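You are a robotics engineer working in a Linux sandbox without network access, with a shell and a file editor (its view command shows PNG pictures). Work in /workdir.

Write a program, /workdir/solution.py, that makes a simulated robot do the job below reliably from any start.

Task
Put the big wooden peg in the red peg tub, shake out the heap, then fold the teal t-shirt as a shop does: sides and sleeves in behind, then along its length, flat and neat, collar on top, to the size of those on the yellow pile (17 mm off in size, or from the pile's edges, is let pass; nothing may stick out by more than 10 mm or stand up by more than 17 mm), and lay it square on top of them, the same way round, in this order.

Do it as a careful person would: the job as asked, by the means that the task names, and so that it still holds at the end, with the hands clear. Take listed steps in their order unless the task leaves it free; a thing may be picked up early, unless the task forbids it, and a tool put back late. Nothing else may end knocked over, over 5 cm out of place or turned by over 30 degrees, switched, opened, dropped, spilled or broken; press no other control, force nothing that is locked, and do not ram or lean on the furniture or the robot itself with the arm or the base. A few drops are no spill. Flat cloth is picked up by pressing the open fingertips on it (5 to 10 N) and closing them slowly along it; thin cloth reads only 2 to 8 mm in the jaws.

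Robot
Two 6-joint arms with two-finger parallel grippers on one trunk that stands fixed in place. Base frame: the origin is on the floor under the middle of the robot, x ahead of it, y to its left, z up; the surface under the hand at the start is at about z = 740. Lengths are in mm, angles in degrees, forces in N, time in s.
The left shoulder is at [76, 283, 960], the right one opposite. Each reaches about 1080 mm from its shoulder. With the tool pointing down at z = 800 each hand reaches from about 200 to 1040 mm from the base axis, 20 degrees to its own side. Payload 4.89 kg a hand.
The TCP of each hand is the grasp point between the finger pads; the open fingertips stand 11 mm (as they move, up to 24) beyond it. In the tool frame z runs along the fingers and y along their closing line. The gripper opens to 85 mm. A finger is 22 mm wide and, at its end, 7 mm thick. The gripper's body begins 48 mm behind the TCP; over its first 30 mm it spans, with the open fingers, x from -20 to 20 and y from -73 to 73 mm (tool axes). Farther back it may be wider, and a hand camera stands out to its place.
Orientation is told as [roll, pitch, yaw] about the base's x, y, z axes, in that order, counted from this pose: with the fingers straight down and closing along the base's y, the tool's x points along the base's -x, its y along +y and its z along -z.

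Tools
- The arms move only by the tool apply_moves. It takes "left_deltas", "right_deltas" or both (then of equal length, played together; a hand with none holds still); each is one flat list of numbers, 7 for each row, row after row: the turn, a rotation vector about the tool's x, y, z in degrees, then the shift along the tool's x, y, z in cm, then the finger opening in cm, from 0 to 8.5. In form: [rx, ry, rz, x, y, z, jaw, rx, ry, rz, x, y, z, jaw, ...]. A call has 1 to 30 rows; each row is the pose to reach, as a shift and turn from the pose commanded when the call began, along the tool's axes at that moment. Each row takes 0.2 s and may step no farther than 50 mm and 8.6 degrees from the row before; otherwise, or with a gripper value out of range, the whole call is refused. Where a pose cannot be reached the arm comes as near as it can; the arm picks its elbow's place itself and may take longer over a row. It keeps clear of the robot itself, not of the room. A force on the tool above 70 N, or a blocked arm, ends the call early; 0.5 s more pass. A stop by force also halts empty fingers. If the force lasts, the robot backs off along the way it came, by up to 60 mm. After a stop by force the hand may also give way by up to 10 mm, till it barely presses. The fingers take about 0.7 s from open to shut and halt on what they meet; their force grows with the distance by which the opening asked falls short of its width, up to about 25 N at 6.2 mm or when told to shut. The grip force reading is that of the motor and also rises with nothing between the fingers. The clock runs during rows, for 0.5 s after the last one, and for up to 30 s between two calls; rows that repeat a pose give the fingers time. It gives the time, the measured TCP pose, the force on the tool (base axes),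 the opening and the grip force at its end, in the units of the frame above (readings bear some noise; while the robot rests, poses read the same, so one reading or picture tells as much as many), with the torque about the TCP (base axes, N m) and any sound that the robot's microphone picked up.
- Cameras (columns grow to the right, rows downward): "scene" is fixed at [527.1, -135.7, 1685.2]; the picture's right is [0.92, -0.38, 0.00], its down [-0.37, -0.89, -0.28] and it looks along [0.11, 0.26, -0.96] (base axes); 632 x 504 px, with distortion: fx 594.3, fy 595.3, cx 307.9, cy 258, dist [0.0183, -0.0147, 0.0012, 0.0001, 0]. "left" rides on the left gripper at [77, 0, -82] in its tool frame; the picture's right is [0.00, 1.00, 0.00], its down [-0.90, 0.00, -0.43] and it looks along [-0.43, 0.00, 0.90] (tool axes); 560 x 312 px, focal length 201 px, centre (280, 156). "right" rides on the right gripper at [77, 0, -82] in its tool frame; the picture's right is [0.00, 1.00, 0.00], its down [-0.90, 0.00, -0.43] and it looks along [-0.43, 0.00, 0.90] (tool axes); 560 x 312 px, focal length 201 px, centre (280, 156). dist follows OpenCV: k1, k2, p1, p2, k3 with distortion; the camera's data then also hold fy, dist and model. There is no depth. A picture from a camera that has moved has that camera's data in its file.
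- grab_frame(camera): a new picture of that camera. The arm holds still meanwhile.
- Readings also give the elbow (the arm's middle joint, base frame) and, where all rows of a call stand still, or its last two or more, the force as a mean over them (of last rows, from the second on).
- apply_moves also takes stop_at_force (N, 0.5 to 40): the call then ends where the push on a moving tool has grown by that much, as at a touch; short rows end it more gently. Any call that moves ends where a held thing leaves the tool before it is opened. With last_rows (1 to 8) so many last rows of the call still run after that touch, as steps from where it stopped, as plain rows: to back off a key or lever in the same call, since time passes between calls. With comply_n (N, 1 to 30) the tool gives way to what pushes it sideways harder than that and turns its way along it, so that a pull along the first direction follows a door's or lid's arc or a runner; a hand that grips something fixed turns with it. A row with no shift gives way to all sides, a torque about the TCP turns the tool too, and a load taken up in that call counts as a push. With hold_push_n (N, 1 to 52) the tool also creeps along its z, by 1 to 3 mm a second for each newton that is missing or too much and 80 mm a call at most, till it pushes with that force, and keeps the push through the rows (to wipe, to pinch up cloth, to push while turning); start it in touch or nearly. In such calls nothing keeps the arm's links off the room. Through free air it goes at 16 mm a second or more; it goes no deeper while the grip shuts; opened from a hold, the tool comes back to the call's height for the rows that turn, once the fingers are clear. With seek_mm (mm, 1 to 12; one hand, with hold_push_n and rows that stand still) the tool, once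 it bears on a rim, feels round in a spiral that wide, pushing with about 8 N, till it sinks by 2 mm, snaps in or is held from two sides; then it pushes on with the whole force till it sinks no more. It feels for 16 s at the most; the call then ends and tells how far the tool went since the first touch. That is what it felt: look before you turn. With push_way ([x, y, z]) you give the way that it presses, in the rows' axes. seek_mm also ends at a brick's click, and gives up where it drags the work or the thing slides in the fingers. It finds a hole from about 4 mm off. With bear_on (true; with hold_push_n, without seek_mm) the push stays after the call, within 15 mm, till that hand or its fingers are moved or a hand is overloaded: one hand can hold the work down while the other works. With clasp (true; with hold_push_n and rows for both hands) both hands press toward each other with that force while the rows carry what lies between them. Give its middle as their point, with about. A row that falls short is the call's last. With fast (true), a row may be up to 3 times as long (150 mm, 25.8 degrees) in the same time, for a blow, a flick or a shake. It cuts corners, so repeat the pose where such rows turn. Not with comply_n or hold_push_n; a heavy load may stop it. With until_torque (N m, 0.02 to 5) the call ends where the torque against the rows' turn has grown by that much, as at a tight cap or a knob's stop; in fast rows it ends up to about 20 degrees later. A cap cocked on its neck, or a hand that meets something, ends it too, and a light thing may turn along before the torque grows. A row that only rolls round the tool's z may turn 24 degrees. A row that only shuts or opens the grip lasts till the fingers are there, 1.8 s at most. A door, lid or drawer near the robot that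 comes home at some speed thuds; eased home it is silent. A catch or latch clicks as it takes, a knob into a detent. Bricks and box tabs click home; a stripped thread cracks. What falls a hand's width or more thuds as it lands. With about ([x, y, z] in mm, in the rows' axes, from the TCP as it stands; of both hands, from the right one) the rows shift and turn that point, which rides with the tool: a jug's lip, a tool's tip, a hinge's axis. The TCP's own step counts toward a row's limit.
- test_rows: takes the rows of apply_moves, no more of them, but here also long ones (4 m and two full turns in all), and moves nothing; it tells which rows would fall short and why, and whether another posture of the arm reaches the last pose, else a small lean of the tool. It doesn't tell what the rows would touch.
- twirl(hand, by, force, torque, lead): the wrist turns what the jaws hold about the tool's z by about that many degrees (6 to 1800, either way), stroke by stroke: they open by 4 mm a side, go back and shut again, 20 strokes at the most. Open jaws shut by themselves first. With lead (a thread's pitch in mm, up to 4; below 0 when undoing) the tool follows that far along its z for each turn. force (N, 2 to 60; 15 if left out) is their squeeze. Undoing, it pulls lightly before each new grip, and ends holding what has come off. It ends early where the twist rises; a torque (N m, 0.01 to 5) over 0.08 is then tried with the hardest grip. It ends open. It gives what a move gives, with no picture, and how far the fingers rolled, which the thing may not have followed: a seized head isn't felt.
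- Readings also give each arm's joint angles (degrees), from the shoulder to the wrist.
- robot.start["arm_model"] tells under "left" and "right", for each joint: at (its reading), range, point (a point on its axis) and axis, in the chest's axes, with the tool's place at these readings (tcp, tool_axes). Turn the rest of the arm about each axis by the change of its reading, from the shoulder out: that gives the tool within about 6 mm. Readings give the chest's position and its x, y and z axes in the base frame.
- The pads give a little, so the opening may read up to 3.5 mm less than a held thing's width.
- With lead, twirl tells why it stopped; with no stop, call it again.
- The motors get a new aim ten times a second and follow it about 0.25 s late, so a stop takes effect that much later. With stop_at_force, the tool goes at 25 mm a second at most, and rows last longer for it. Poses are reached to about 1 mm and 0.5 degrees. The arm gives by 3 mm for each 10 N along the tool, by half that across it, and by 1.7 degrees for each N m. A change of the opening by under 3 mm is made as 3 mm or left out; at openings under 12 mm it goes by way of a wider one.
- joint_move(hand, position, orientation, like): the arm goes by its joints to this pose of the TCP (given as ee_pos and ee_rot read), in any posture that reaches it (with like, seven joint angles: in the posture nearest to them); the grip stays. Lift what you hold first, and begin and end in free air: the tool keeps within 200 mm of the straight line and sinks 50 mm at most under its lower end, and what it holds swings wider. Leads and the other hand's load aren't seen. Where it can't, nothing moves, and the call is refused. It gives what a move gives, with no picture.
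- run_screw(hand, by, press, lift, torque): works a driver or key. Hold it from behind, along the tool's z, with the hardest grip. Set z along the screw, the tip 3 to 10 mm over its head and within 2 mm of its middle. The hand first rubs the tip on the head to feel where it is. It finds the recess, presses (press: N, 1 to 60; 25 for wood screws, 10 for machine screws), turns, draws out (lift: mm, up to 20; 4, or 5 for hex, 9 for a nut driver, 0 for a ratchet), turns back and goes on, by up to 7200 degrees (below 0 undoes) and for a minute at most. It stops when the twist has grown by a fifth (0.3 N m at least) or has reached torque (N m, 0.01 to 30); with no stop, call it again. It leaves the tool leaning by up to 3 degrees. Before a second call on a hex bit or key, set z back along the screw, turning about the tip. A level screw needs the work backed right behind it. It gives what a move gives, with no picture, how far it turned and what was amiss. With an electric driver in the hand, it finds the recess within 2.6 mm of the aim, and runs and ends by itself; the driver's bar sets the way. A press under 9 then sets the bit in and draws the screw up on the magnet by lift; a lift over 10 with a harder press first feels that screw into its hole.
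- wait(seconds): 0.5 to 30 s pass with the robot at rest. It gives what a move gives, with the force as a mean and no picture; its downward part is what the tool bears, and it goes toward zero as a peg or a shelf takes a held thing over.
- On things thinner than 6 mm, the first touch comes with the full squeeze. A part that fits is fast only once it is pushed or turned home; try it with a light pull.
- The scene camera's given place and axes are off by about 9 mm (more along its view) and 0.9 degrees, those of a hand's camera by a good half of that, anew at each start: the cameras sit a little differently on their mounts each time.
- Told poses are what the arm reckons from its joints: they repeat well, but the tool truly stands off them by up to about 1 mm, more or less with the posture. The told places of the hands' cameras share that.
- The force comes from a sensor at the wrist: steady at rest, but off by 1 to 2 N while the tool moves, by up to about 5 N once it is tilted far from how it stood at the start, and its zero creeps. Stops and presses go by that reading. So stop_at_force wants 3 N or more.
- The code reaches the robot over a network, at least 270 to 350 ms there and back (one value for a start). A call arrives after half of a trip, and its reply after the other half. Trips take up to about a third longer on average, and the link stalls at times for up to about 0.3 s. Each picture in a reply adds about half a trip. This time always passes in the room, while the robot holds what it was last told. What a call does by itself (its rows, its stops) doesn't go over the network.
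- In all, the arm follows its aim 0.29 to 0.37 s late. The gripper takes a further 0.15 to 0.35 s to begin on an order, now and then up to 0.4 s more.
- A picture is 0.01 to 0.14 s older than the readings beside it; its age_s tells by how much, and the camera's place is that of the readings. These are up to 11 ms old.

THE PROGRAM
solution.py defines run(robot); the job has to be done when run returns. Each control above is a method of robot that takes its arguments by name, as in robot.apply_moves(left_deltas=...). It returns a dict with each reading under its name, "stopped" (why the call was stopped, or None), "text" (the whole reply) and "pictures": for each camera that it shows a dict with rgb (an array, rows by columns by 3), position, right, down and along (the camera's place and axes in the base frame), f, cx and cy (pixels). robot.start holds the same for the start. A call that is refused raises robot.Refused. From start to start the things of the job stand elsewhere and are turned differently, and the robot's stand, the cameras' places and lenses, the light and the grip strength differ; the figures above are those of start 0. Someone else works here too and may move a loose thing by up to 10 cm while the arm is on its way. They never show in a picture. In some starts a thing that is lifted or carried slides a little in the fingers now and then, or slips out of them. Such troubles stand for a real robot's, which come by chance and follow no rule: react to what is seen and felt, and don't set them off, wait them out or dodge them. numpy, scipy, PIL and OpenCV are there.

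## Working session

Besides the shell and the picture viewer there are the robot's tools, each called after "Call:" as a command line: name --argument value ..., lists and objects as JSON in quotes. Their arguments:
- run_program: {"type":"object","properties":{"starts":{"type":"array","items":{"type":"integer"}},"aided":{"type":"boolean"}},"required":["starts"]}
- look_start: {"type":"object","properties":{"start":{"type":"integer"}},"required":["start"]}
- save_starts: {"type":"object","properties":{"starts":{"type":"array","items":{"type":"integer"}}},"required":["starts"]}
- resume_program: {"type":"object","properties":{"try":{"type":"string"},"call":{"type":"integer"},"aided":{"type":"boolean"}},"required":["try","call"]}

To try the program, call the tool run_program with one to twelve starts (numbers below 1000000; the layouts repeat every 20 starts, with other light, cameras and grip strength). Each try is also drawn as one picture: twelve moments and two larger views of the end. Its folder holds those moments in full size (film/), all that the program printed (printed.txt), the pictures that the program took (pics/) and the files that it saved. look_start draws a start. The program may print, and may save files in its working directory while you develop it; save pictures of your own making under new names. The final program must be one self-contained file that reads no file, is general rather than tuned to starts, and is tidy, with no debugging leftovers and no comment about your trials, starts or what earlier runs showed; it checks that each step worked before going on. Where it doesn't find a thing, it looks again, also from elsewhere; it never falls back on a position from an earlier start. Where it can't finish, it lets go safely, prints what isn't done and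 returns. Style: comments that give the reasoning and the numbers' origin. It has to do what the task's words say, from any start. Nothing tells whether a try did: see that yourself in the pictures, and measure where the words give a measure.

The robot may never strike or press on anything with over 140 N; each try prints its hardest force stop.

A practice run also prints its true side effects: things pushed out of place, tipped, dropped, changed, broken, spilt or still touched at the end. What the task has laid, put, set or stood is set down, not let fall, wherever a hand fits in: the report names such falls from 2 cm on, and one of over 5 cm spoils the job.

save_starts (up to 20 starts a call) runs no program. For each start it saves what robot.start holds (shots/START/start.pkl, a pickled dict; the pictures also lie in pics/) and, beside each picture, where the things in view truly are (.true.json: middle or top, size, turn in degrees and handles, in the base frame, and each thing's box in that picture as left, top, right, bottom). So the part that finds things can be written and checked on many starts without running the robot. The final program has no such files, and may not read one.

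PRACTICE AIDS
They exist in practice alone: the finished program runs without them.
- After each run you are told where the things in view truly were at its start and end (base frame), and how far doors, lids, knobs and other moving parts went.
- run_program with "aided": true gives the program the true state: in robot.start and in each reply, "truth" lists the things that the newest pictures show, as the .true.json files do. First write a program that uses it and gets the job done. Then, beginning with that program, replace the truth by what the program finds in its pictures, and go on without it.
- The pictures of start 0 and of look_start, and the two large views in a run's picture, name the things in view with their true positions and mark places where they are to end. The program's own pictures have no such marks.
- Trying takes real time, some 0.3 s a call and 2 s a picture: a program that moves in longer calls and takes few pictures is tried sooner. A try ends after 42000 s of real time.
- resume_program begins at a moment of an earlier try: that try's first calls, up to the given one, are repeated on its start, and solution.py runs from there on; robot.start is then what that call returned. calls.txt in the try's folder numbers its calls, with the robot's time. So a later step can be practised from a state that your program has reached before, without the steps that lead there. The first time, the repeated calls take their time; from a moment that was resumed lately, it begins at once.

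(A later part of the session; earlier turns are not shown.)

```bash
cd /workdir; sed -n 205,275p dev/job.py; cat dev/cloth.py dev/devtools.py dev/variant.py
```

```text
        self.arms.move({hand: opened})
        self.arms.move({hand: opened.but(tip=at(opened.tip, self.table + 130))})

    def peg_to_tub(self):
        hand = "left" if self.tub.centre[1] + self.peg.centre[1] > 0 else "right"
        for _ in range(7):
            if self.look_at_tub(hand):
                return
            if any(self.take_peg(hand) for _ in range(3)):
                self.set_peg_down(hand)
        raise Failed("the peg is not in the tub")

    # ------------------------------------------------------------ handling cloth

    @property
    def obstacles(self):
        """The tub, the pile and the board under it, which shows up to 32 mm all round and is 10 mm thick."""
        board = replace(self.pile, length=self.pile.length + 60, width=self.pile.width + 60, top=self.table + 10)
        return [self.tub, replace(self.pile, length=self.pile.length + 12, width=self.pile.width + 12), board]

    def choose_bench(self):
        """The frame in which the shirt is to lie, collar near: with room round its sleeves, and in reach."""
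        outline = ((20, 140), (60, 200), (108, 235), (170, 195), (230, 165), (300, 165), (370, 165), (435, 165))
        spots = np.array([(u, share * v) for u, v in outline for share in np.linspace(-1, 1, 7)])
        best = (-np.inf, None)
        for u, v in product(range(10, 200, 10), range(-300, 301, 5)):
            bench = Box(self.edge.place(u, v), self.edge.axis)
            points = np.c_[bench.place(spots[:, :1], spots[:, 1:]), np.full(len(spots), self.table + 5)]
            tub, pile, board = (box.distance(points).min() for box in self.obstacles)
            # Arms reach the hem well up to x = 890 and have room at the collar from x = 430 on.
            score = (min(tub - 15, pile - 15, board, 55) - 0.3 * max(bench.centre[0] + SHIRT_LENGTH - 890, 0)
                     - 0.1 * max(430 - bench.centre[0], 0) - 0.03 * abs(bench.centre[1]))
            best = max(best, (score, bench), key=lambda entry: entry[0])
        self.bench = best[1]
        log("bench", self.bench, best[0])  # DEV

    def look_at_shirt(self, spot, height=400, thick=6):
        """The shirt's outline, seen by both hands from its two sides. Thick is how high its edges are."""
        for attempt in range(4):
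            spot = vec(np.clip(spot[0], 470, 780), np.clip(spot[1], -300, 300))
            self.arms.travel({hand: Pose(at(spot + vec(0, SIDE[hand] * 125), self.table + height - 106), -SIDE[hand] * 90)
                              for hand in HANDS})
            cloth = Cloth([self.picture(hand) for hand in HANDS], Grid(spot, (400, 340), self.table + thick / 2, 1.5))
            show(self, cloth)  # DEV
            if cloth.area and cloth.whole:
                return cloth
            spot = cloth.middle if cloth.area else self.search("teal shirt", self.shirt_in).centre
            height = min(height + 70, 520)
        raise Failed("the shirt cannot be seen whole")

    def grip_poses(self, hand, grip, turns):
        """Poses for a grip as (cost, pose, outward), cheapest first.

        Both fingertips must bear on the cloth, so the hand leans only square to its closing line.
        """
        options = []
        for turn, lean in product(turns, range(-44, 45, 4)):
            outward = heading(bearing(grip.outward) + turn)
            pose = Pose(at(grip.spot + outward * grip.jaw / 2, self.table + 2 + 11 * math.sin(math.radians(abs(lean)))),
                        wrist_yaw(bearing(outward) - 90, grip.near, grip.turn), left_of(outward) * lean, grip.jaw)
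            points = hand_points(pose)
            if (points[4:, 2].min() > self.table + 10 and all(box.distance(points).min() > 1 for box in self.obstacles)
                    and arm_links(hand, pose) and arm_links(hand, pose.shifted(0, 0, 40))):
                options.append((abs(lean) + 1.5 * abs(turn), pose, outward))
        return sorted(options, key=lambda option: option[0])

    def plan_pinch(self, grips, turns=(0, 10, -10, 20, -20, 30, -30)):
        """The cheapest poses for the grips that keep the arms apart, as hand -> (pose, outward); or None."""
        choices = sorted(product(*(self.grip_poses(hand, grip, turns) for hand, grip in grips.items())),
                         key=lambda choice: sum(option[0] ** 2 for option in choice))
        for choice in choices[:400]:


# ---------------------------------------------------------------- reading the shirt

BODY_WIDTH, SHIRT_LENGTH, SLEEVE_SPAN = 306.0, 435.0, 470.0     # of the shirt lying flat


class Cloth:
    """The teal shirt's outline as seen from above."""

    def __init__(self, pictures, grid):
        self.grid = grid
        self.rgb, seen = top_view(pictures, grid)
        teal = is_teal(self.rgb) & seen
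        self.area = teal.sum() * grid.step ** 2
        if self.area < 5000:
            self.area = 0
            return
        # The white sun on its front is 2 to 3 times as bright as the cloth, and has at most 1.25 times
        # as much red as blue; the pale board has 1.4 times.
        light = self.rgb.sum(axis=2)
        sun = (~teal & (light > 1.7 * np.median(light[teal])) & (self.rgb[..., 0] < 1.32 * self.rgb[..., 2])
               & (ndimage.distance_transform_edt(~teal) < 26 / grid.step))
        self.mask = largest_patch(teal | ndimage.binary_dilation(sun, iterations=2))
        self.face_up = largest_patch(sun & self.mask).sum() * grid.step ** 2 > 200      # the whole disc has 2100 mm2
        self.print_area = largest_patch(sun & self.mask).sum() * grid.step ** 2  # DEV
        self.whole = not (ndimage.binary_dilation(self.mask) & ~ndimage.binary_erosion(seen)).any()
        rim = cv2.findContours(self.mask.astype(np.uint8), cv2.RETR_EXTERNAL, cv2.CHAIN_APPROX_NONE)[0][0]
        rim = ndimage.gaussian_filter1d(grid.place(rim[:, 0, ::-1]), 1.0, axis=0, mode="wrap")
        way = np.r_[0, np.cumsum(np.linalg.norm(np.diff(rim, axis=0), axis=1))]
        self.points = np.stack([np.interp(np.arange(0, way[-1], 2.0), way, xy) for xy in rim.T], axis=1)
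        self.middle = (self.points.min(axis=0) + self.points.max(axis=0)) / 2

    def covers(self, places):
        cells = np.moveaxis(self.grid.cell(places), -1, 0)
        return ndimage.map_coordinates(self.mask, cells, order=0)

    def share(self, frame, us, vs):
        """Which part of a rectangle in a frame is covered."""
        u, v = np.meshgrid(np.arange(*us, 5.0), np.arange(*vs, 5.0))
        return self.covers(frame.place(u[..., None], v[..., None])).mean()

    def corners(self):
        """Outward corners as (place, direction, sharpness); a right angle has a sharpness of 15."""
        bulge = self.points - (np.roll(self.points, 11, axis=0) + np.roll(self.points, -11, axis=0)) / 2
        sharpness = np.linalg.norm(bulge, axis=1) * self.covers(self.points - bulge)
        peaks = (sharpness > 6) & (sharpness == ndimage.maximum_filter1d(sharpness, 21, mode="wrap"))
        return [(self.points[k], unit(bulge[k]), sharpness[k]) for k in np.flatnonzero(peaks)]

    def corner_pairs(self):
        """Pairs of corners, first those most likely to be ends of the shirt: sharp and far apart."""
        return sorted(combinations(self.corners(), 2),
                      key=lambda pair: -np.linalg.norm(pair[0][0] - pair[1][0]) - 4 * (pair[0][2] + pair[1][2]))

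    def hem(self):
        """The hem, if it lies open, as a frame that points to the collar.

        It is the straight edge between two corners behind which the cloth is one body wide.
        """
        best = (0.75, None)
        for (a, _, _), (b, _, _) in self.corner_pairs():
            width, axis = np.linalg.norm(a - b), left_of(unit(a - b))
            hem = Box((a + b) / 2, axis if axis @ (self.middle - a) > 0 else -axis, width=width)
            if 250 < width < 325 and hem.local(self.points)[:, 0].min() > -28:
                beside = max(self.share(hem, (20, 110), vs) for vs in ((-205, -175), (175, 205)))
                score = (min(self.share(hem, us, (-130, 131)) for us in ((18, 45), (45, 150)))
                         - beside - abs(width - 292) / 300)
                best = max(best, (score, hem), key=lambda entry: entry[0])
        return best[1]

    def neck(self, frame):
        """The middle between the collar's tips, given a frame whose u runs from the collar to the hem.

        The tips are the ends of the convex hull's edge that bridges the neck.
        """
        local = frame.local(self.points)
        hull = cv2.approxPolyDP(cv2.convexHull(local.astype(np.float32)), 1.5, True)[:, 0]
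        middle = (local[:, 0].min() + local[:, 0].max()) / 2
        for a, b in zip(hull, np.roll(hull, 1, axis=0)):
            if a[0] < middle and a[1] * b[1] <= 0 and 75 < np.linalg.norm(a - b) < 135:
                return frame.place(*(a + b) / 2)
        return None

    def edge(self, frame, side, start, end):
        """The outermost point (u, distance from the middle line) on one side, between two values of u."""
        local = frame.local(self.points) * (1, side)
        local = local[(local[:, 0] >= start) & (local[:, 0] <= end)]
        return local[np.argmax(local[:, 1])] if len(local) else vec(start, 0)

    def end(self, frame, v):
        """The largest u of the cloth, in a strip as wide as a finger."""
        local = frame.local(self.points)
        return local[np.abs(local[:, 1] - v) < 11, 0].max(initial=0)

    def flat_shirt(self, hem):
        """The shirt's frame, from the neck to the hem, if it lies spread out and face down."""
        neck = self.neck(Box(hem.centre, -hem.axis))
        if neck is None or self.face_up:
            return None
        shirt = Box(neck, unit(hem.centre - neck), np.linalg.norm(hem.centre - neck))
        body = np.array([[self.edge(shirt, side, u, u + 10)[1] for side in (1, -1)] for u in range(210, 391, 30)])
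        shoulders = [self.edge(shirt, side, 40, 90)[1] for side in (1, -1)]
        log("flat?", round(shirt.length), body.round().T.tolist(), np.round(shoulders), round(bearing(shirt.axis), 1), round(bearing(-hem.axis), 1))  # DEV
        spread = (abs(shirt.length - SHIRT_LENGTH) < 30 and body.sum(axis=1).mean() > BODY_WIDTH - 14
                  and body.min() > BODY_WIDTH / 2 - 20 and min(shoulders) > BODY_WIDTH / 2 - 5)
        return shirt if spread else None


import time, json
T0=time.time(); DEV={'stage':'survey','n':0,'truth':{}}
ROUNDS,FOLDINGS,LOWER,LOWER_IN,SLEEVE_IN,SLACK,CROSS_LEAN=4,1,355,10,0,60,40
def log(*a):
    with np.printoptions(precision=1,suppress=True,linewidth=200):
        with open('log.txt','a') as f: print(*a,file=f)
def say(job,tag):
    a=job.arms; r=a.reply
    log('   ',tag,'t',r['t'],'w%.0f'%(time.time()-T0),*[f"| {h[0]} {np.round(a.pose[h].tip).astype(int).tolist()} y{a.pose[h].yaw:.0f} l{np.round(a.pose[h].lean).astype(int).tolist()} F{r[h+'_wrist_force']} gap {r[h+'_finger_gap']}" for h in HANDS],'clr %.0f'%arm_clearance(a.pose))
def stage(job,name):
    DEV['stage']=name; log('==',name,job.arms.reply['t'])
def keep(job,hand,data):
    DEV['n']+=1; name='%02d_%s_%s'%(DEV['n'],DEV['stage'],hand)
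    cv2.imwrite(name+'.png',data['rgb'][:,:,::-1])
    d={k:(v.tolist() if hasattr(v,'tolist') else v) for k,v in data.items() if k!='rgb'}
    d.update(mount=job.mount.get(hand,np.zeros(6)).tolist(),jaw=job.arms.gap(hand) if hand in HANDS else 0,tee=DEV['truth'].get('teal t-shirt'))
    json.dump(d,open(name+'.json','w'))
def tee():
    t=DEV['truth'].get('teal t-shirt')
    return t and {k:t[k] for k in ('own_corners','neck','top_z','lies_open','corners')}
def show(job,cloth):
    cv2.imwrite('map%02d_%s.png'%(DEV['n'],DEV['stage']),np.clip(cloth.rgb[::-1,::-1,::-1]*1.15,0,255).astype(np.uint8))
    log('look',DEV['n'],'area',cloth.area,cloth.area and cloth.whole,tee())
def profile(cloth,shirt):
    L=cloth.end(shirt,0)
    log('profile',shirt.centre,round(bearing(shirt.axis),1),'ends',[round(cloth.end(shirt,v)) for v in (60,0,-60)],*[[round(cloth.edge(shirt,s,u-15,u+15)[1]) for u in range(45,int(L),30)] for s in (1,-1)])
def peek(job,tag):
    DEV['stage']=tag
    for h in HANDS: job.picture(h)
    keep(job,'scene',job.robot.grab_frame(camera='scene')['pictures']['scene'])
def final(job,cloth):
    show(job,cloth); p=job.pile; a=job.arms
    if cloth.area:
        q=p.local(cloth.points); back=replace(p,axis=-p.axis)
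        res=dict(far=round(q[:,0].max()),near=[round(cloth.end(back,v)) for v in (-60,0,60)],left=[round(cloth.edge(p,1,u-15,u+15)[1]) for u in range(-90,91,30)],right=[round(cloth.edge(p,-1,u-15,u+15)[1]) for u in range(-90,91,30)],top=(tee() or {}).get('top_z'))
        log('FINAL',res); print(*[str(v).replace(' ','') for v in res.values()])
    DEV['stage']='side'
    a.travel({'left':Pose(at(p.centre+[0,250],p.top+150),-90,vec(0,-45)),'right':Pose(at(p.centre+[0,-230],p.top+150),90,vec(0,45))})
    a.move({'left':Pose(at(p.centre+[0,215],p.top+10),-90,vec(0,-40)),'right':Pose(at(p.centre+[0,-215],p.top+10),90,vec(0,40))})
    for h in HANDS: job.picture(h)
    a.move({h:a.pose[h].shifted(0,SIDE[h]*20,170) for h in HANDS})
def begin(job):
    r=job.robot; grab=r.grab_frame
    class Spy:
        start,Refused=r.start,r.Refused
        def grab_frame(s,**k):
            out=grab(**k); DEV['truth']={t['name']:t for t in out.get('truth') or []}; return out
    job.robot=Spy()
    variant(job)
def variant(job): pass

KNOWN= [[665.9, 354.5, 1057.8], [539.7, 486.6, 1079.7], [485.6, 375.6, 1107.8], [686.8, 386.3, 1014.3], [562.5, 477.6, 1047.4], [512.8, 515.6, 1105.5], [514.0, 487.7, 1029.7], [532.5, 349.8, 1091.4], [517.4, 392.9, 1101.5], [585.6, 515.8, 1076.2], [444.5, 448.3, 1062.3], [617.9, 515.1, 1016.5], [647.3, 317.8, 1110.4], [590.4, 226.3, 1006.7], [486.4, 427.6, 1110.7], [489.9, 272.8, 1074.4], [460.0, 394.5, 1025.6], [602.6, 474.6, 1070.2], [505.0, 379.0, 1031.2], [653.8, 335.3, 1039.0]]
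def layout(job): return int(np.argmin(np.linalg.norm(np.array(KNOWN)-job.arms.reply['left_ee_pos'],axis=1)))
def variant(job):
    global LOWER
    n=layout(job); LOWER=(350,385)[n%2]; log('layout',n,'LOWER',LOWER)
```

```bash
cd /workdir; cat dev/find.py; cat dev/dry.py dev/lg.sh dev/maps.py dev/off.py; ls runs runs/*13* | head -60
```

```text
# ---------------------------------------------------------------- finding things

def top_view(pictures, grid):
    """A mosaic in which each cell comes from the nearest camera that sees it, and where one does."""
    places = grid.place(np.indices(grid.shape).transpose(1, 2, 0))
    mosaic, nearest = np.zeros((*grid.shape, 3), np.float32), np.full(grid.shape, np.inf)
    for picture in pictures:
        rgb, valid = grid.view(picture)
        offset = places - picture.position[:2]
        distance = offset[..., 0] ** 2 + offset[..., 1] ** 2 + (picture.position[2] - grid.z) ** 2
        better = valid & (distance < nearest)
        if better.any():
            # The cameras' gains differ by up to a factor of two.
            mosaic[better] = rgb[better] * 110 / max(np.percentile(picture.rgb[:FREE_ROWS:4, ::4, 1], 70), 20)
            nearest[better] = distance[better]
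    return mosaic, np.isfinite(nearest)


def tints(rgb):
    """Two colour ratios that hardly change with the light: red over green, and green over red and blue.

    Measured: wood 0.3 and 0.1, teal -0.5 and 0.5, yellow 0.2 and 0.5, red 0.7 and -0.4.
    The tests below split the differences.
    """
    red, green, blue = np.log(blur(rgb, 0.7) + 4).transpose(2, 0, 1)
    return red - green, 2 * green - red - blue


def is_teal(rgb):
    warm, green = tints(rgb)
    return (warm < -0.1) & (green > 0.2)


def is_yellow(rgb):
    warm, green = tints(rgb)
    return (warm > 0) & (green > 0.31)


def is_red(rgb):
    warm, green = tints(rgb)
    return (warm > 0.35) & (green < -0.17)


def largest_patch(mask):
    """The largest connected part of a mask, with its holes filled."""
    labels, count = ndimage.label(ndimage.binary_opening(mask))
    if not count:
        return np.zeros_like(mask)
    return ndimage.binary_fill_holes(labels == 1 + np.argmax(np.bincount(labels.ravel())[1:]))


@dataclass(frozen=True)
class Box:
    """An upright box, or just a frame: u runs along axis, v to its left."""
    centre: np.ndarray
    axis: np.ndarray
    length: float = 0.0
    width: float = 0.0
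    top: float = 0.0

    @classmethod
    def around(cls, points, top=0.0):
        centre, (a, b), angle = cv2.minAreaRect(points.astype(np.float32))
        return cls(vec(*centre), heading(angle + (0 if a > b else 90)), max(a, b), min(a, b), top)

    def local(self, points):
        return (np.asarray(points)[..., :2] - self.centre) @ np.array([self.axis, left_of(self.axis)]).T

    def place(self, u, v):
        return self.centre + u * self.axis + v * left_of(self.axis)

    def distance(self, points):
        """How far points (x, y, z) lie outside the box; negative inside."""
        beyond = np.c_[np.abs(self.local(points)) - (self.length / 2, self.width / 2), points[:, 2] - self.top]
        return np.linalg.norm(np.maximum(beyond, 0), axis=1) + np.minimum(beyond.max(axis=1), 0)


def find_box(pictures, grid, colour, least_area):
    """The box round the largest patch of a colour, or None."""
    rgb, seen = top_view(pictures, grid)
    cells = np.argwhere(largest_patch(colour(rgb) & seen))
    if len(cells) * grid.step ** 2 < least_area:
        return None
    return Box.around(grid.place(cells), grid.z)


def collar_end(pictures, pile):
    """The pile with its axis pointing to the collar, whose ring shows darker than plain cloth."""
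    grid = Grid(pile.centre, (pile.length / 2 - 22, pile.width / 4), pile.top, axis=pile.axis)
    light = np.log(top_view(pictures, grid)[0].sum(axis=2) + 30)
    lines = np.abs(blur(light, 1.5) - blur(light, 7))
    third = len(lines) // 3
    return pile if lines[-third:].mean() > lines[:third].mean() else replace(pile, axis=-pile.axis)


PEG_LENGTH, PEG_WIDTH, PEG_HEIGHT = 90.0, 18.0, 16.0


def peg_pattern(angle, step):
    """How a peg looks from above: a light bar, slit open at its tail, in its own shadow."""
    grid = Grid(np.zeros(2), (54, 54), 0.0, step / 3)
    u, v = np.moveaxis(Box(np.zeros(2), heading(angle)).local(grid.place(np.indices(grid.shape).T).transpose(1, 0, 2)), -1, 0)
    bar = (np.abs(u) < PEG_LENGTH / 2) & (np.abs(v) < PEG_WIDTH / 2)
    wood = bar & (np.abs(v) > -0.17 * (u + 3))
    pattern = np.where(wood, 0.4, -blur(bar, 21 / step))
    return blur(pattern, 3)[::3, ::3]


def find_peg(pictures, grid, angles=range(0, 360, 8)):
    """The best match of a peg as (correlation, box)."""
    rgb, seen = top_view(pictures, grid)
    light = np.log(rgb.sum(axis=2) + 30)
    plain = seen & ~is_teal(rgb)
    smooth = blur(light * plain, 20 / grid.step) / (blur(plain, 20 / grid.step) + 1e-6)
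    light = np.clip(np.where(plain, light - smooth, 0), -0.5, 0.5).astype(np.float32)
    # A little added grain keeps unseen, blank areas from matching.
    light += np.random.default_rng(0).normal(0, 0.03, light.shape).astype(np.float32)
    best = (-1.0, None)
    for angle in angles:
        pattern = peg_pattern(angle - bearing(grid.axis), grid.step)
        _, score, _, (column, row) = cv2.minMaxLoc(cv2.matchTemplate(light, pattern, cv2.TM_CCOEFF_NORMED))
        if score > best[0]:
            centre = grid.place(vec(row, column) + (len(pattern) - 1) / 2)
            best = (score, Box(centre, heading(angle), PEG_LENGTH, PEG_WIDTH, grid.z))
    return best


def find_front_edge(pictures, table):
    """The table's near edge as a frame that points onto the table.

    It is the line with the sharpest change of colour that has plain wood just beyond it.
    """
    best = (-np.inf, None)
    for angle in range(-8, 9, 2):
        grid = Grid(vec(500, 0), (320, 450), table, 3.0, heading(angle))
        total, count = np.zeros(grid.shape[0] - 2), np.zeros(grid.shape[0] - 2)
        for picture in pictures:
            rgb, valid = grid.view(picture)
            logs = np.log(rgb + 10)
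            valid = valid[2:] & valid[:-2]
            total += (np.minimum(np.abs(logs[2:] - logs[:-2]).sum(axis=2), 0.5) * valid).sum(axis=1)
            count += valid.sum(axis=1)
        change = total / (count + 50)
        for row in range(len(change) - 12):
            score = change[row] - change[row + 3:row + 12].mean()
            if score > best[0]:
                best = (score, Box(grid.place((row + 1, (grid.shape[1] - 1) / 2)), grid.axis))
    return best[1]
# dry run: ideal arms, paper-fold cloth, synthetic top views. usage: dry.py [layouts]
import sys,os,re,traceback,time; sys.path.insert(0,'/workdir/dev')
os.environ['OMP_NUM_THREADS']='1'; os.environ['OPENBLAS_NUM_THREADS']='1'
import numpy as np, cv2
cv2.setNumThreads(1)
from scipy.spatial.transform import Rotation as Rot
os.chdir('/workdir')
from lib0 import start,truth
from known import PILE
FRONT=[520,470,370,320,520,520,320,470,370,420,420,320,370,370,420,470,420,420,470,520]
O0=(0,3,4,7,8,9,11,12,15,16,17)
D=np.diag([-1.,1,-1]); H=('left','right')
hd=lambda a:np.array([np.cos(np.radians(a)),np.sin(np.radians(a))]); lf=lambda v:np.array([-v[1],v[0]])
def dense(poly):
    poly=np.array(poly,float); g=np.mgrid[-300:500:2.,-300:300:2.].reshape(2,-1).T
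    from matplotlib.path import Path
    return g[Path(poly).contains_points(g)]
def dense(poly):
    m=np.zeros((500,400),np.uint8); cv2.fillPoly(m,[np.round((np.array(poly,float)[:,::-1]+(400,400))/2).astype(np.int32)],1)
    return np.argwhere(m)*2.-400
half=[(0,52),(45,135),(108,230),(172,182),(165,153),(435,150)]
SHIRT=dense([(25,0)]+half+[(u,-v) for u,v in half[::-1]])
class Fake:
    class Refused(Exception): pass
    def __init__(s,i,ns):
        s.i=i; s.start=start(i); s.T=truth(i); s.ns=ns; s.r=dict(s.start); s.t=0; s.minclr=999; s.bad=0; s.calls=0; s.minobs=999
        s.peg=np.array(s.T['big wooden peg']['centre'][:2]),s.T['big wooden peg']['yaw']
        t=s.T['red peg tub']; s.tub=ns['Box'](np.array(t['centre'][:2]),hd(t['yaw']+90),140,90,780)
        s.pile=ns['Box'](np.array(PILE[i][:2]),hd(PILE[i][2]),218,183,791)
        c=np.array(s.T['teal t-shirt']['centre'][:2]); sg=1 if i in O0 else -1
        s.cloth=c+sg*dense([(104,70),(40,80),(-30,60),(-60,0),(-112,-72),(-50,-100),(20,-95),(85,-30)]); s.sun=None
        s.held={}; s.state='heap'; s.high=0; s.tips={}
    def apply_moves(s,**k):
        f=3 if k.get('fast') else 1; seq={}; s.calls+=1; ns=s.ns
        for h in H:
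            p=np.array(s.r[h+'_ee_pos']);R=Rot.from_euler('xyz',s.r[h+'_ee_rot'],degrees=True).as_matrix()@D
            rows=np.array(k.get(h+'_deltas',[0]*6+[min(s.r.get(h+'_jaw',85),85)/10])).reshape(-1,7); assert len(rows)<=30
            prev=np.zeros(7); seq[h]=[]
            for r in rows:
                assert np.linalg.norm(r[3:6]-prev[3:6])<=5*f and np.degrees((Rot.from_rotvec(prev[:3],degrees=True).inv()*Rot.from_rotvec(r[:3],degrees=True)).magnitude())<=8.6*f and 0<=r[6]<=8.5,(h,r,prev)
                prev=r; seq[h].append((p+R@r[3:6]*10,R@Rot.from_rotvec(r[:3],degrees=True).as_matrix(),r[6]*10))
        n=max(map(len,seq.values())); s.t+=0.9; s.r['stopped']=None; s.r['text']=''
        for i in range(n):
            P={}; s.t+=0.2
            for h in seq:
                p,R,j=seq[h][min(i,len(seq[h])-1)]
                s.r[h+'_ee_pos']=list(p); s.r[h+'_ee_rot']=list(Rot.from_matrix(R@D).as_euler('xyz',degrees=True)); s.r[h+'_jaw']=j
                A=ns['Arms'].__new__(ns['Arms']); A.reply=s.r; P[h]=A.measured(h,ns['Pose'](np.zeros(3),jaw=j,yaw=s.tips[h].yaw if h in s.tips else 0))
                tip=P[h].tip; s.tips[h]=P[h]
                if j<1 and h not in s.held and s.r[h+'_finger_gap']>10 and tip[2]<860:
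                    if np.linalg.norm(tip[:2]-s.peg[0])<8 and tip[2]<750: s.held[h]='peg'
                    elif np.linalg.norm(s.cloth-tip[:2],axis=1).min()<8 and 'hold_push_n' in k: s.held[h]=tip[:2].copy(); s.high=0
                if h in s.held: s.high=max(s.high,tip[2])
                s.r[h+'_finger_gap']=max(j,0 if h not in s.held else 18 if isinstance(s.held[h],str) else 4)
                floor=791 if s.pile.distance(tip[None]*[1,1,0])[0]<0 else 746 if s.tub.distance(tip[None]*[1,1,0])[0]<0 else 740
                if k.get('stop_at_force') and tip[2]<floor: s.r['stopped']='force'; s.r[h+'_ee_pos'][2]+=floor-tip[2]
                pts=ns['hand_points'](P[h]); o=min(s.tub.distance(pts).min(),s.pile.distance(pts).min())
                if ns['DEV']['stage'] not in('survey',) and o<min(s.minobs-3,0) and floor==740: s.minobs=o; s.say('obstacle %.0f'%o,P)
            if k.get('stop_at_force') and len(s.held)==2 and np.linalg.norm(P['left'].tip-P['right'].tip)>(268 if s.state=='hem' else 465): s.r['stopped']='force'
            rel=[h for h in s.held if s.r[h+'_jaw']>20]
            if rel: s.release(rel,P)
            st=ns['STRETCH']; ns['STRETCH']=816; c=ns['arm_clearance'](P); ns['STRETCH']=st
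            if c<48 and c<s.minclr-3 and s.bad<3: s.bad+=1; s.say('clr %.0f'%c,P)
            s.minclr=min(s.minclr,c)
            if s.r['stopped']: break
        s.r['t']=round(s.t,1)
        return dict(s.r)
    def say(s,w,P): print('  L%d %s t%.0f %s'%(s.i,s.ns['DEV']['stage'],s.t,w),[(np.round(p.tip).astype(int).tolist(),round(p.yaw),np.round(p.lean).astype(int).tolist()) for p in P.values()])
    def release(s,rel,P):
        a=[s.held.pop(h) for h in rel]
        if isinstance(a[0],str): s.peg=P[rel[0]].tip[:2],P[rel[0]].yaw; return
        a=np.mean(a,axis=0); b=np.mean([P[h].tip[:2] for h in rel],axis=0)
        if len(rel)==2:
            ac=P['left'].tip[:2]-P['right'].tip[:2]; w=np.linalg.norm(ac); ac/=w; fw=-lf(ac)
        if s.ns['DEV']['stage'] in('pile','hang'):
            q=SHIRT[(SHIRT[:,0]<222)&(abs(SHIRT[:,1])<90)]; s.cloth=b+fw*(218-q[:,:1])+ac*q[:,1:]; s.state='done'
        elif s.high>1050 and w>350:
            q=SHIRT[SHIRT[:,0]>88]; s.cloth=b+fw*(q[:,:1]-108)+ac*q[:,1:]; s.state='hem'
            s.sun=b+fw*10 if s.i not in O0 else None
            if os.environ.get('FLIP'): s.sun=b+fw*10 if s.i in O0 else None
        elif s.high>1050:
            s.cloth=b+fw*(SHIRT[:,:1]-410)+ac*SHIRT[:,1:]; s.sun=None; s.state='flat'
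        else:
            n=(a-b)/np.linalg.norm(a-b); m=(a+b)/2-n*(10 if len(rel)==2 else 0); d=(s.cloth-m)@n
            near=np.ones(len(d),bool) if len(rel)==2 else abs((s.cloth-a)@lf(n))<150
            s.cloth=s.cloth-2*(np.maximum(d,0)*near)[:,None]*n
    def wait(s,seconds): return dict(s.r)
    def grab_frame(s,camera):
        s.t+=0.6; d=dict(s.start['pictures'][camera])
        if camera!='scene':
            R=Rot.from_euler('xyz',s.r[camera+'_ee_rot'],degrees=True).as_matrix()@D
            d.update(position=np.array(s.r[camera+'_ee_pos'])+R@[77,0,-82],right=R@[0,1,0],down=R@[-.903,0,-.43],along=R@[-.43,0,.903])
        return dict(pictures={camera:d})
    def top_view(s,pictures,grid):
        ns=s.ns; seen=s.real(pictures,grid)[1]; pl=grid.place(np.indices(grid.shape).transpose(1,2,0))
        im=np.zeros(grid.shape+(3,),np.float32); im[:]=(140,103,70)
        inb=lambda b:(abs(b.local(pl))<(b.length/2,b.width/2)).all(2)
        im[inb(s.tub)]=(160,70,65); im[inb(s.pile)]=(200,165,80)
        r=np.linalg.norm(pl-s.pile.place(90,0),axis=2); im[(abs(r-40)<3)&inb(s.pile)]*=0.7
        pb=ns['Box'](s.peg[0],hd(s.peg[1]),90,18); bar=inb(pb); im*=1-0.6*ns['blur'](bar,7/grid.step)[...,None]
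        q=pb.local(pl); im[bar&(abs(q[...,1])>-0.17*(q[...,0]+3))]=(190,150,100)
        m=np.zeros(grid.shape,np.uint8); c=np.round(grid.cell(s.cloth)).astype(int); c=c[(c>=0).all(1)&(c<grid.shape).all(1)]; m[c[:,0],c[:,1]]=1
        m=cv2.morphologyEx(m,cv2.MORPH_CLOSE,np.ones((5,5),np.uint8)); im[m>0]=(65,105,100)
        if s.sun is not None: im[np.linalg.norm(pl-s.sun,axis=2)<24]=230
        return im,seen
def one(i):
    ns={'__name__':'sol'}; import types; mod=types.ModuleType('sol'); sys.modules['sol']=mod; ns=mod.__dict__
    exec(compile(open('/workdir/solution.py').read(),'/workdir/solution.py','exec'),ns)
    f=Fake(i,ns); os.makedirs(f'/tmp/dry/{i}',exist_ok=True); os.chdir(f'/tmp/dry/{i}'); os.system('rm -f *')
    ns.setdefault('DEV',{'stage':'?'})
    f.real=ns['top_view']; ns['top_view']=f.top_view; ns['calibrate']=lambda *a:{h:np.zeros(6) for h in H}
    ns['find_front_edge']=lambda *a:ns['Box'](np.array([FRONT[i]+10.,0]),hd(0)); ns['keep']=lambda *a:ns['DEV'].update(n=ns['DEV']['n']+1)
    t=time.process_time(); ns['print']=lambda *a,**k:print(*a,**k) if k or 'Not' in str(a[0]) else None
    try: ns['run'](f)
    except Exception: print(i,traceback.format_exc()[-700:])
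    os.chdir('/workdir'); L=open(f'/tmp/dry/{i}/log.txt').read()
    print('L%d %s t %.0f calls %d cpu %.0f clr %.0f'%(i,f.state,f.t,f.calls,time.process_time()-t,f.minclr),re.findall('MISHAP (.*)',L)[:2],flush=True)
if __name__=='__main__':
    from multiprocessing import Pool
    with Pool(os.cpu_count(),maxtasksperchild=1) as p: p.map(one,[int(a) for a in sys.argv[1:]] or range(20),chunksize=1)
#!/bin/bash
# usage: lg.sh run_dir [from to]: compact log
sed -E "s/'own_corners.*'top_z'/top/; s/, 'corners.*//; s/np.float64//g; s/array//g; s/; the commanded pose now lies on the row's line, as far along as the tool got//; s/\[\"(left|right) joints allow[^]]*\]\"[^]]*\]//; s/the force on the tool changed by as much as was asked/touch/; s/, length=0.0//; s/, top=0.0//; s/([0-9]\.[0-9])[0-9]+/\1/g; s/\.0([], ])/\1/g; s/, /,/g" $1/log.txt | sed -n "${2:-1},${3:-999}p" | cut -c1-${W:-230}
# maps.py run_prefix starts(comma) [cols width]: one row of cropped maps per start
import sys,glob,os,cv2,numpy as np
def crop(f,half):
    im=cv2.imread(f); t=(im[...,1].astype(int)-im[...,2]>12).astype(np.uint8); t=cv2.morphologyEx(t,cv2.MORPH_OPEN,np.ones((5,5)))
    n,l,st,ce=cv2.connectedComponentsWithStats(t); k=1+np.argmax(st[1:,4]) if n>1 else 0
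    sc=1.5 if im.shape[0]>450 else 1.0; h=int(half/sc)
    o=cv2.getRectSubPix(im,(2*h,2*h),(float(st[k,0]+st[k,2]/2),float(st[k,1]+st[k,3]/2)))
    return o
if __name__=='__main__':
    pre,ss=sys.argv[1],sys.argv[2].split(','); pat=sys.argv[3] if len(sys.argv)>3 else ''; w=int(sys.argv[4]) if len(sys.argv)>4 else 200; half=int(sys.argv[5]) if len(sys.argv)>5 else 270; cols=int(sys.argv[6]) if len(sys.argv)>6 else 0
    import re; rows=[]
    for s in ss:
        r=[]
        for f in sorted(glob.glob(f'/workdir/runs/{pre}_start{s}/map*.png')):
            if re.search(pat,os.path.basename(f)):
                im=cv2.resize(crop(f,half),(w,w),interpolation=cv2.INTER_AREA if w<2*half/1.5 else cv2.INTER_CUBIC); cv2.putText(im,s+' '+os.path.basename(f)[3:-4],(3,12),0,0.4,(0,255,255),1); r.append(im)
        rows.append(r)
    if cols: a=sum(rows,[]); rows=[a[i:i+cols] for i in range(0,len(a),cols)]
    n=max(map(len,rows)); cv2.imwrite('/workdir/v/a.png',np.vstack([np.hstack(r+[np.zeros((w,w,3),np.uint8)]*(n-len(r))) for r in rows]))
import sys,glob,json,os,time,pickle; sys.path.insert(0,'/workdir/dev')
import lib0
from lib0 import sheet
for f in ('core','camera','find','cloth'):
    if os.path.exists(f'/workdir/dev/{f}.py'): exec(open(f'/workdir/dev/{f}.py').read())
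def log(*a): print(*a)
np.set_printoptions(suppress=True,linewidth=200)
RUNS=sorted(glob.glob('/workdir/runs/01[01]_start*'),key=lambda s:s[-3:])
def P(run,tag,hand,jaw=85,mounts=None):
    d=lib0.load(f'{run}/{tag}_{hand}.png'); p=Picture.of(d,jaw)
    return p if mounts is None else p.corrected(mounts[hand])
def TR(run,tag,hand): return json.load(open(f'{run}/{tag}_{hand}.json'))['truth']
def bgr(rgb,gain=None):
    g=110/max(np.median(rgb[...,0]),1) if gain is None else gain
    return np.clip(rgb[::-1,::-1,::-1]*g*1.3,0,255).astype(np.uint8).copy()
def K(f):
    d=lib0.load(f); return Picture.of(d,d['jaw']).corrected(d['mount'])
def sweep(pics,grid,zs,win=7,pairs=None):
    cost=[]
    for z in zs:
        vs=[]
        for p in pics:
            rgb,ok=replace(grid,z=z).view(p); L=np.log(rgb.sum(2)+20); L=blur(L,0.7/grid.step)-blur(L,4/grid.step); vs.append((L,ok))
        s=0; n=1e-6
        for i,j in pairs or combinations(range(len(pics)),2):
            a,b=vs[i][0],vs[j][0]; ok=vs[i][1]&vs[j][1]; w=win/grid.step
            a=np.tanh(a/0.03); b=np.tanh(b/0.03)
            s=s+ok*blur(a*b,w)/np.sqrt(blur(a*a,w)*blur(b*b,w)+1e-9); n=n+ok
        cost.append(s/n)
    cost=np.array(cost); return np.array(zs)[cost.argmax(0)],cost.max(0)
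def hcol(h,lo,hi): return cv2.applyColorMap(np.clip((h[::-1,::-1]-lo)*255/(hi-lo),0,255).astype(np.uint8),cv2.COLORMAP_TURBO)
runs:
002_start8
003_start11
003_start2
003_start6
003_start8
004_start10
004_start11
004_start12
004_start13
004_start14
004_start16
004_start17
004_start2
004_start3
004_start6
004_start8
004_start9
005_start1
005_start10
005_start13
005_start14
005_start18
005_start19
005_start2
005_start22
005_start26
005_start33
005_start5
005_start6
006_start2
007_start19
008_start1
008_start10
008_start11
008_start13
008_start14
008_start16
008_start18
008_start19
008_start2
008_start6
008_start8
008_start9
010_start105
011_start100
011_start101
011_start103
011_start104
011_start106
011_start110
011_start111
011_start113
011_start117
011_start118
011_start119
012_start100
012_start114
013_start120
013_start121
```

```bash
cd /workdir; sed -n 275,296p dev/job.py; for s in 120 131 129 122; do echo "--- $s"; W=200 dev/lg.sh runs/013_start$s | grep -n -E "survey|not arrived|FINAL|profile" | head -14; done; ls runs/013_start120; grep -h "^survey" runs/013_*/log.txt | sed -E 's/Box\(centre=array//g' | grep -o -E "top=[a-z0-9.(]*\)?" | tr '\n' ' '
```

```text
        for choice in choices[:400]:
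            plan = {hand: option[1:] for hand, option in zip(grips, choice)}
            if len(plan) == 1 or arm_clearance({hand: pose for hand, (pose, _) in plan.items()}) > ARM_GAP:
                return plan
        return None

    def pinch(self, plan, above=70, clear_of=None):
        """Presses the open fingers on the cloth with 7 N and shuts them along it; tells whether all hands hold it.

        If only one hand pinches, the other waits clear of the place where it will go.
        """
        if plan is None:
            raise Mishap("the hands cannot get at the cloth")
        poses = {hand: pose for hand, (pose, _) in plan.items()}
        idle = {hand: self.aside(hand, clear_of) for hand in HANDS if hand not in plan}
        hover = {hand: within_reach(hand, pose.shifted(0, 0, above)) for hand, pose in poses.items()}
        self.arms.travel({**idle, **hover}, {hand: pose.shifted(0, 0, 6) for hand, pose in poses.items()})
        if all(np.linalg.norm(self.arms.pose[hand].tip - pose.tip) < 16 for hand, pose in poses.items()):
            rows = {}
            for hand, (pose, outward) in plan.items():
                jaws = [pose.jaw] * 2 + list(np.arange(pose.jaw - 8, 11, -8)) + [0.0] * 2
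                rows[hand] = [pose.but(tip=pose.tip - at(outward * (pose.jaw - max(jaw, 4)) / 2, 0), jaw=jaw) for jaw in jaws]
--- 120
3:  not arrived: stopped in row 10 (left hand): touch  {'left': (([730.,100.,700.]),([730.,100.,740.]))}
4:  not arrived: stopped in row 15 (right hand): touch  {'right': (([ 701.,-412., 765.]),([ 700.,-412., 782.]))}
5:survey 740 Box(centre=([530.,  0.]),axis=([1.,0.]),width=0.0) Box(centre=([666. ,272.9]),axis=([-1. , 0.2]),length=144.4,width=95.9,top=770.0) Box(centre=([ 701.7,-409.2]),axis=([1. ,0.2]),length=222.
7:  not arrived: stopped in row 11 (left hand): touch  {'left': (([665.,273.,740.]),([665.,273.,746.]))}
25:  not arrived: stopped in row 11 (left hand): touch "] {'left': (([ 550., 117.,1204.]),([ 549., 111.,1204.])),'right': (([ 554.,-199.,1206.]),([ 554.,-192.,1206.]))}
41:profile [555.5 -36.4] 2.1 ends [426,418,424] [137,166,192,215,215,192,112,94,94,92,91,87,87] [138,161,183,203,205,178,91,92,91,90,89,87,83]
52:profile [555.5 -35.7] 2.1 ends [426,419,424] [99,99,98,96,97,98,97,94,92,92,90,86,86] [93,92,90,91,90,92,93,93,92,91,90,87,83]
60:profile [558.7 -37.1] 2.1 ends [226,230,231] [102,103,104,101,103,104,99] [94,94,91,90,90,90,89]
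67:FINAL {'far': 127,'near': [129,128,127],'left': [105,108,110,111,111,105,99],'right': [103,101,101,115,117,114,108],'top': 835.0}
--- 131
3:  not arrived: stopped in row 10 (left hand): touch  {'left': (([507.,225.,700.]),([507.,225.,740.]))}
4:  not arrived: stopped in row 16 (right hand): touch  {'right': (([ 578.,-278., 765.]),([ 577.,-277., 780.]))}
5:survey 740 Box(centre=([332.,  0.]),axis=([1.,0.]),width=0.0) Box(centre=([501.1,389.5]),axis=([1. ,0.1]),length=143.1,width=97.4,top=770.0) Box(centre=([ 579.1,-277.2]),axis=([1. ,0.1]),length=226.6,
7:  not arrived: stopped in row 11 (left hand): touch  {'left': (([500.,391.,740.]),([500.,391.,747.]))}
24:  not arrived: stopped in row 9 (right hand): touch "] {'left': (([ 352., 247.,1205.]),([ 352., 244.,1205.])),'right': (([ 349., -69.,1202.]),([ 349., -65.,1202.]))}
40:profile [443.9  86.1] 1.5 ends [432,424,425] [141,173,202,222,221,191,112,99,98,97,96,92,88] [141,165,190,210,210,178,93,91,92,91,90,89,87]
51:profile [443.9  87.2] 1.5 ends [430,425,425] [99,100,101,100,103,105,104,101,98,97,96,93,88] [102,101,98,96,94,92,93,93,93,93,93,91,88]
59:profile [445.2  87.9] 1.5 ends [234,237,238] [99,101,102,102,106,106,100] [104,104,103,101,98,95,94]
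66:FINAL {'far': 134,'near': [134,133,134],'left': [102,109,114,117,117,114,109],'right': [102,112,123,127,127,121,111],'top': 828.0}
--- 129
3:  not arrived: stopped in row 10 (left hand): touch  {'left': (([631.,250.,700.]),([631.,250.,740.]))}
4:  not arrived: stopped in row 13 (right hand): touch  {'right': (([ 673.,-260., 765.]),([ 674.,-260., 790.]))}
5:survey 739.8 Box(centre=([431.,  0.]),axis=([1.,0.]),width=0.0) Box(centre=([673.8,411.5]),axis=([1. ,0.2]),length=148.1,width=104.1,top=770.0) Box(centre=([ 674.8,-262.1]),axis=([ 1.,-0.]),length=218
7:  not arrived: stopped in row 11 (left hand): touch  {'left': (([672.,412.,740.]),([672.,412.,746.]))}
24:  not arrived: stopped in row 9 (right hand): touch "] {'left': (([ 451., 278.,1203.]),([ 451., 274.,1204.])),'right': (([ 450., -38.,1203.]),([ 450., -33.,1204.]))}
40:profile [464.2 119. ] 1.5 ends [435,426,423] [141,171,202,221,218,189,111,95,92,90,85,81,78] [141,167,191,211,212,184,99,92,93,94,95,95,94]
51:profile [464.1 118. ] 1.5 ends [435,428,424] [89,89,93,95,95,95,96,95,94,92,86,81,79] [89,90,89,85,90,90,91,92,93,94,94,95,93]
59:profile [450.5 137.6] 1.5 ends [235,235,229] [78,77,76,75,73,67,61] [109,112,113,118,124,128,125]
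66:FINAL {'far': 125,'near': [117,125,129],'left': [89,92,96,95,98,98,100],'right': [104,107,111,118,118,115,101],'top': 831.0}
--- 122
3:  not arrived: stopped in row 10 (left hand): touch  {'left': (([433., 75.,700.]),([433., 75.,740.]))}
4:  not arrived: stopped in row 13 (right hand): touch  {'right': (([ 554.,-329., 765.]),([ 554.,-328., 791.]))}
5:survey 739.7 Box(centre=([383.,  0.]),axis=([1.,0.]),width=0.0) Box(centre=([551.2,400.7]),axis=([1.,0.]),length=144,width=103.3,top=770.0) Box(centre=([ 553.4,-329.1]),axis=([1. ,0.2]),length=216.5,w
7:  not arrived: stopped in row 11 (left hand): touch  {'left': (([551.,403.,740.]),([550.,402.,745.]))}
24:  not arrived: stopped in row 10 (right hand): touch "] {'left': (([ 402., 225.,1202.]),([ 401., 217.,1202.])),'right': (([ 402., -91.,1204.]),([ 402., -84.,1203.]))}
40:profile [414.7  60.2] 3.4 ends [430,431,425] [121,141,156,180,180,148,93,75,75,74,74,72,73] [137,158,171,163,130,103,93,92,92,92,91,90,89]
51:profile [413.   59.4] 3.4 ends [431,438,428] [87,87,86,82,78,79,78,77,77,77,75,74,74,72] [90,94,94,95,95,94,94,93,91,91,91,90,88,86]
01_survey_left.json
01_survey_left.png
02_survey_right.json
02_survey_right.png
03_survey_left.json
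03_survey_left.png
04_survey_right.json
04_survey_right.png
05_survey_left.json
05_survey_left.png
06_survey_right.json
06_survey_right.png
07_survey_left.json
07_survey_left.png
08_survey_right.json
08_survey_right.png
09_survey_right.json
09_survey_right.png
10_survey_left.json
10_survey_left.png
11_survey_left.json
11_survey_left.png
12_survey_left.json
12_survey_left.png
13_survey_left.json
13_survey_left.png
14_spread_left.json
14_spread_left.png
15_spread_right.json
15_spread_right.png
16_spread_left.json
16_spread_left.png
17_spread_right.json
17_spread_right.png
18_spread_left.json
18_spread_left.png
19_spread_right.json
19_spread_right.png
20_spread_left.json
20_spread_left.png
21_spread_right.json
21_spread_right.png
22_sides_left.json
22_sides_left.png
23_sides_right.json
23_sides_right.png
24_sides_left.json
24_sides_left.png
25_sides_right.json
25_sides_right.png
26_across_left.json
26_across_left.png
27_across_right.json
27_across_right.png
28_across_left.json
28_across_left.png
29_across_right.json
29_across_right.png
30_hang_left.json
30_hang_left.png
31_hang_right.json
31_hang_right.png
32_hang_scene.json
32_hang_scene.png
33_check_right.json
33_check_right.png
34_side_left.json
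34_side_left.png
35_side_right.json
35_side_right.png
calls.txt
film
film.png
log.txt
map15_spread.png
map17_spread.png
map19_spread.png
map21_spread.png
map23_sides.png
map25_sides.png
map27_across.png
map29_across.png
map33_check.png
pics
printed.txt
solution.py
top=0.0) top=770.0) top=np.float64(782.0009503991491) top=756.0) top=0.0) top=770.0) top=np.float64(791.2000365540812) top=756.0) top=0.0) top=770.0) top=np.float64(790.6) top=756.0) top=0.0) top=770.0) top=np.float64(791.2000731081066) top=756.0) top=0.0) top=770.0) top=np.float64(790.7000365540812) top=756.0) top=0.0) top=770.0) top=np.float64(791.0005848630706) top=756.0) top=0.0) top=770.0) top=np.float64(790.6000731081066) top=756.0) top=0.0) top=770.0) top=np.float64(791.3003289860617) top=756.0) top=0.0) top=770.0) top=np.float64(790.1000731081066) top=756.0) top=0.0) top=770.0) top=np.float64(790.300146216213) top=756.0) top=0.0) top=770.0) top=np.float64(790.5004752002706) top=756.0) top=0.0) top=770.0) top=np.float64(780.2500365540811) top=756.0) 
```

```bash
cd /workdir; python3 dev/maps.py 013 120,131,129 "" 190 270 7; nproc; free -g
```

```text
2
               total        used        free      shared  buff/cache   available
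Mem:               3           0           3           0           0           3
Swap:              0           0           0
```

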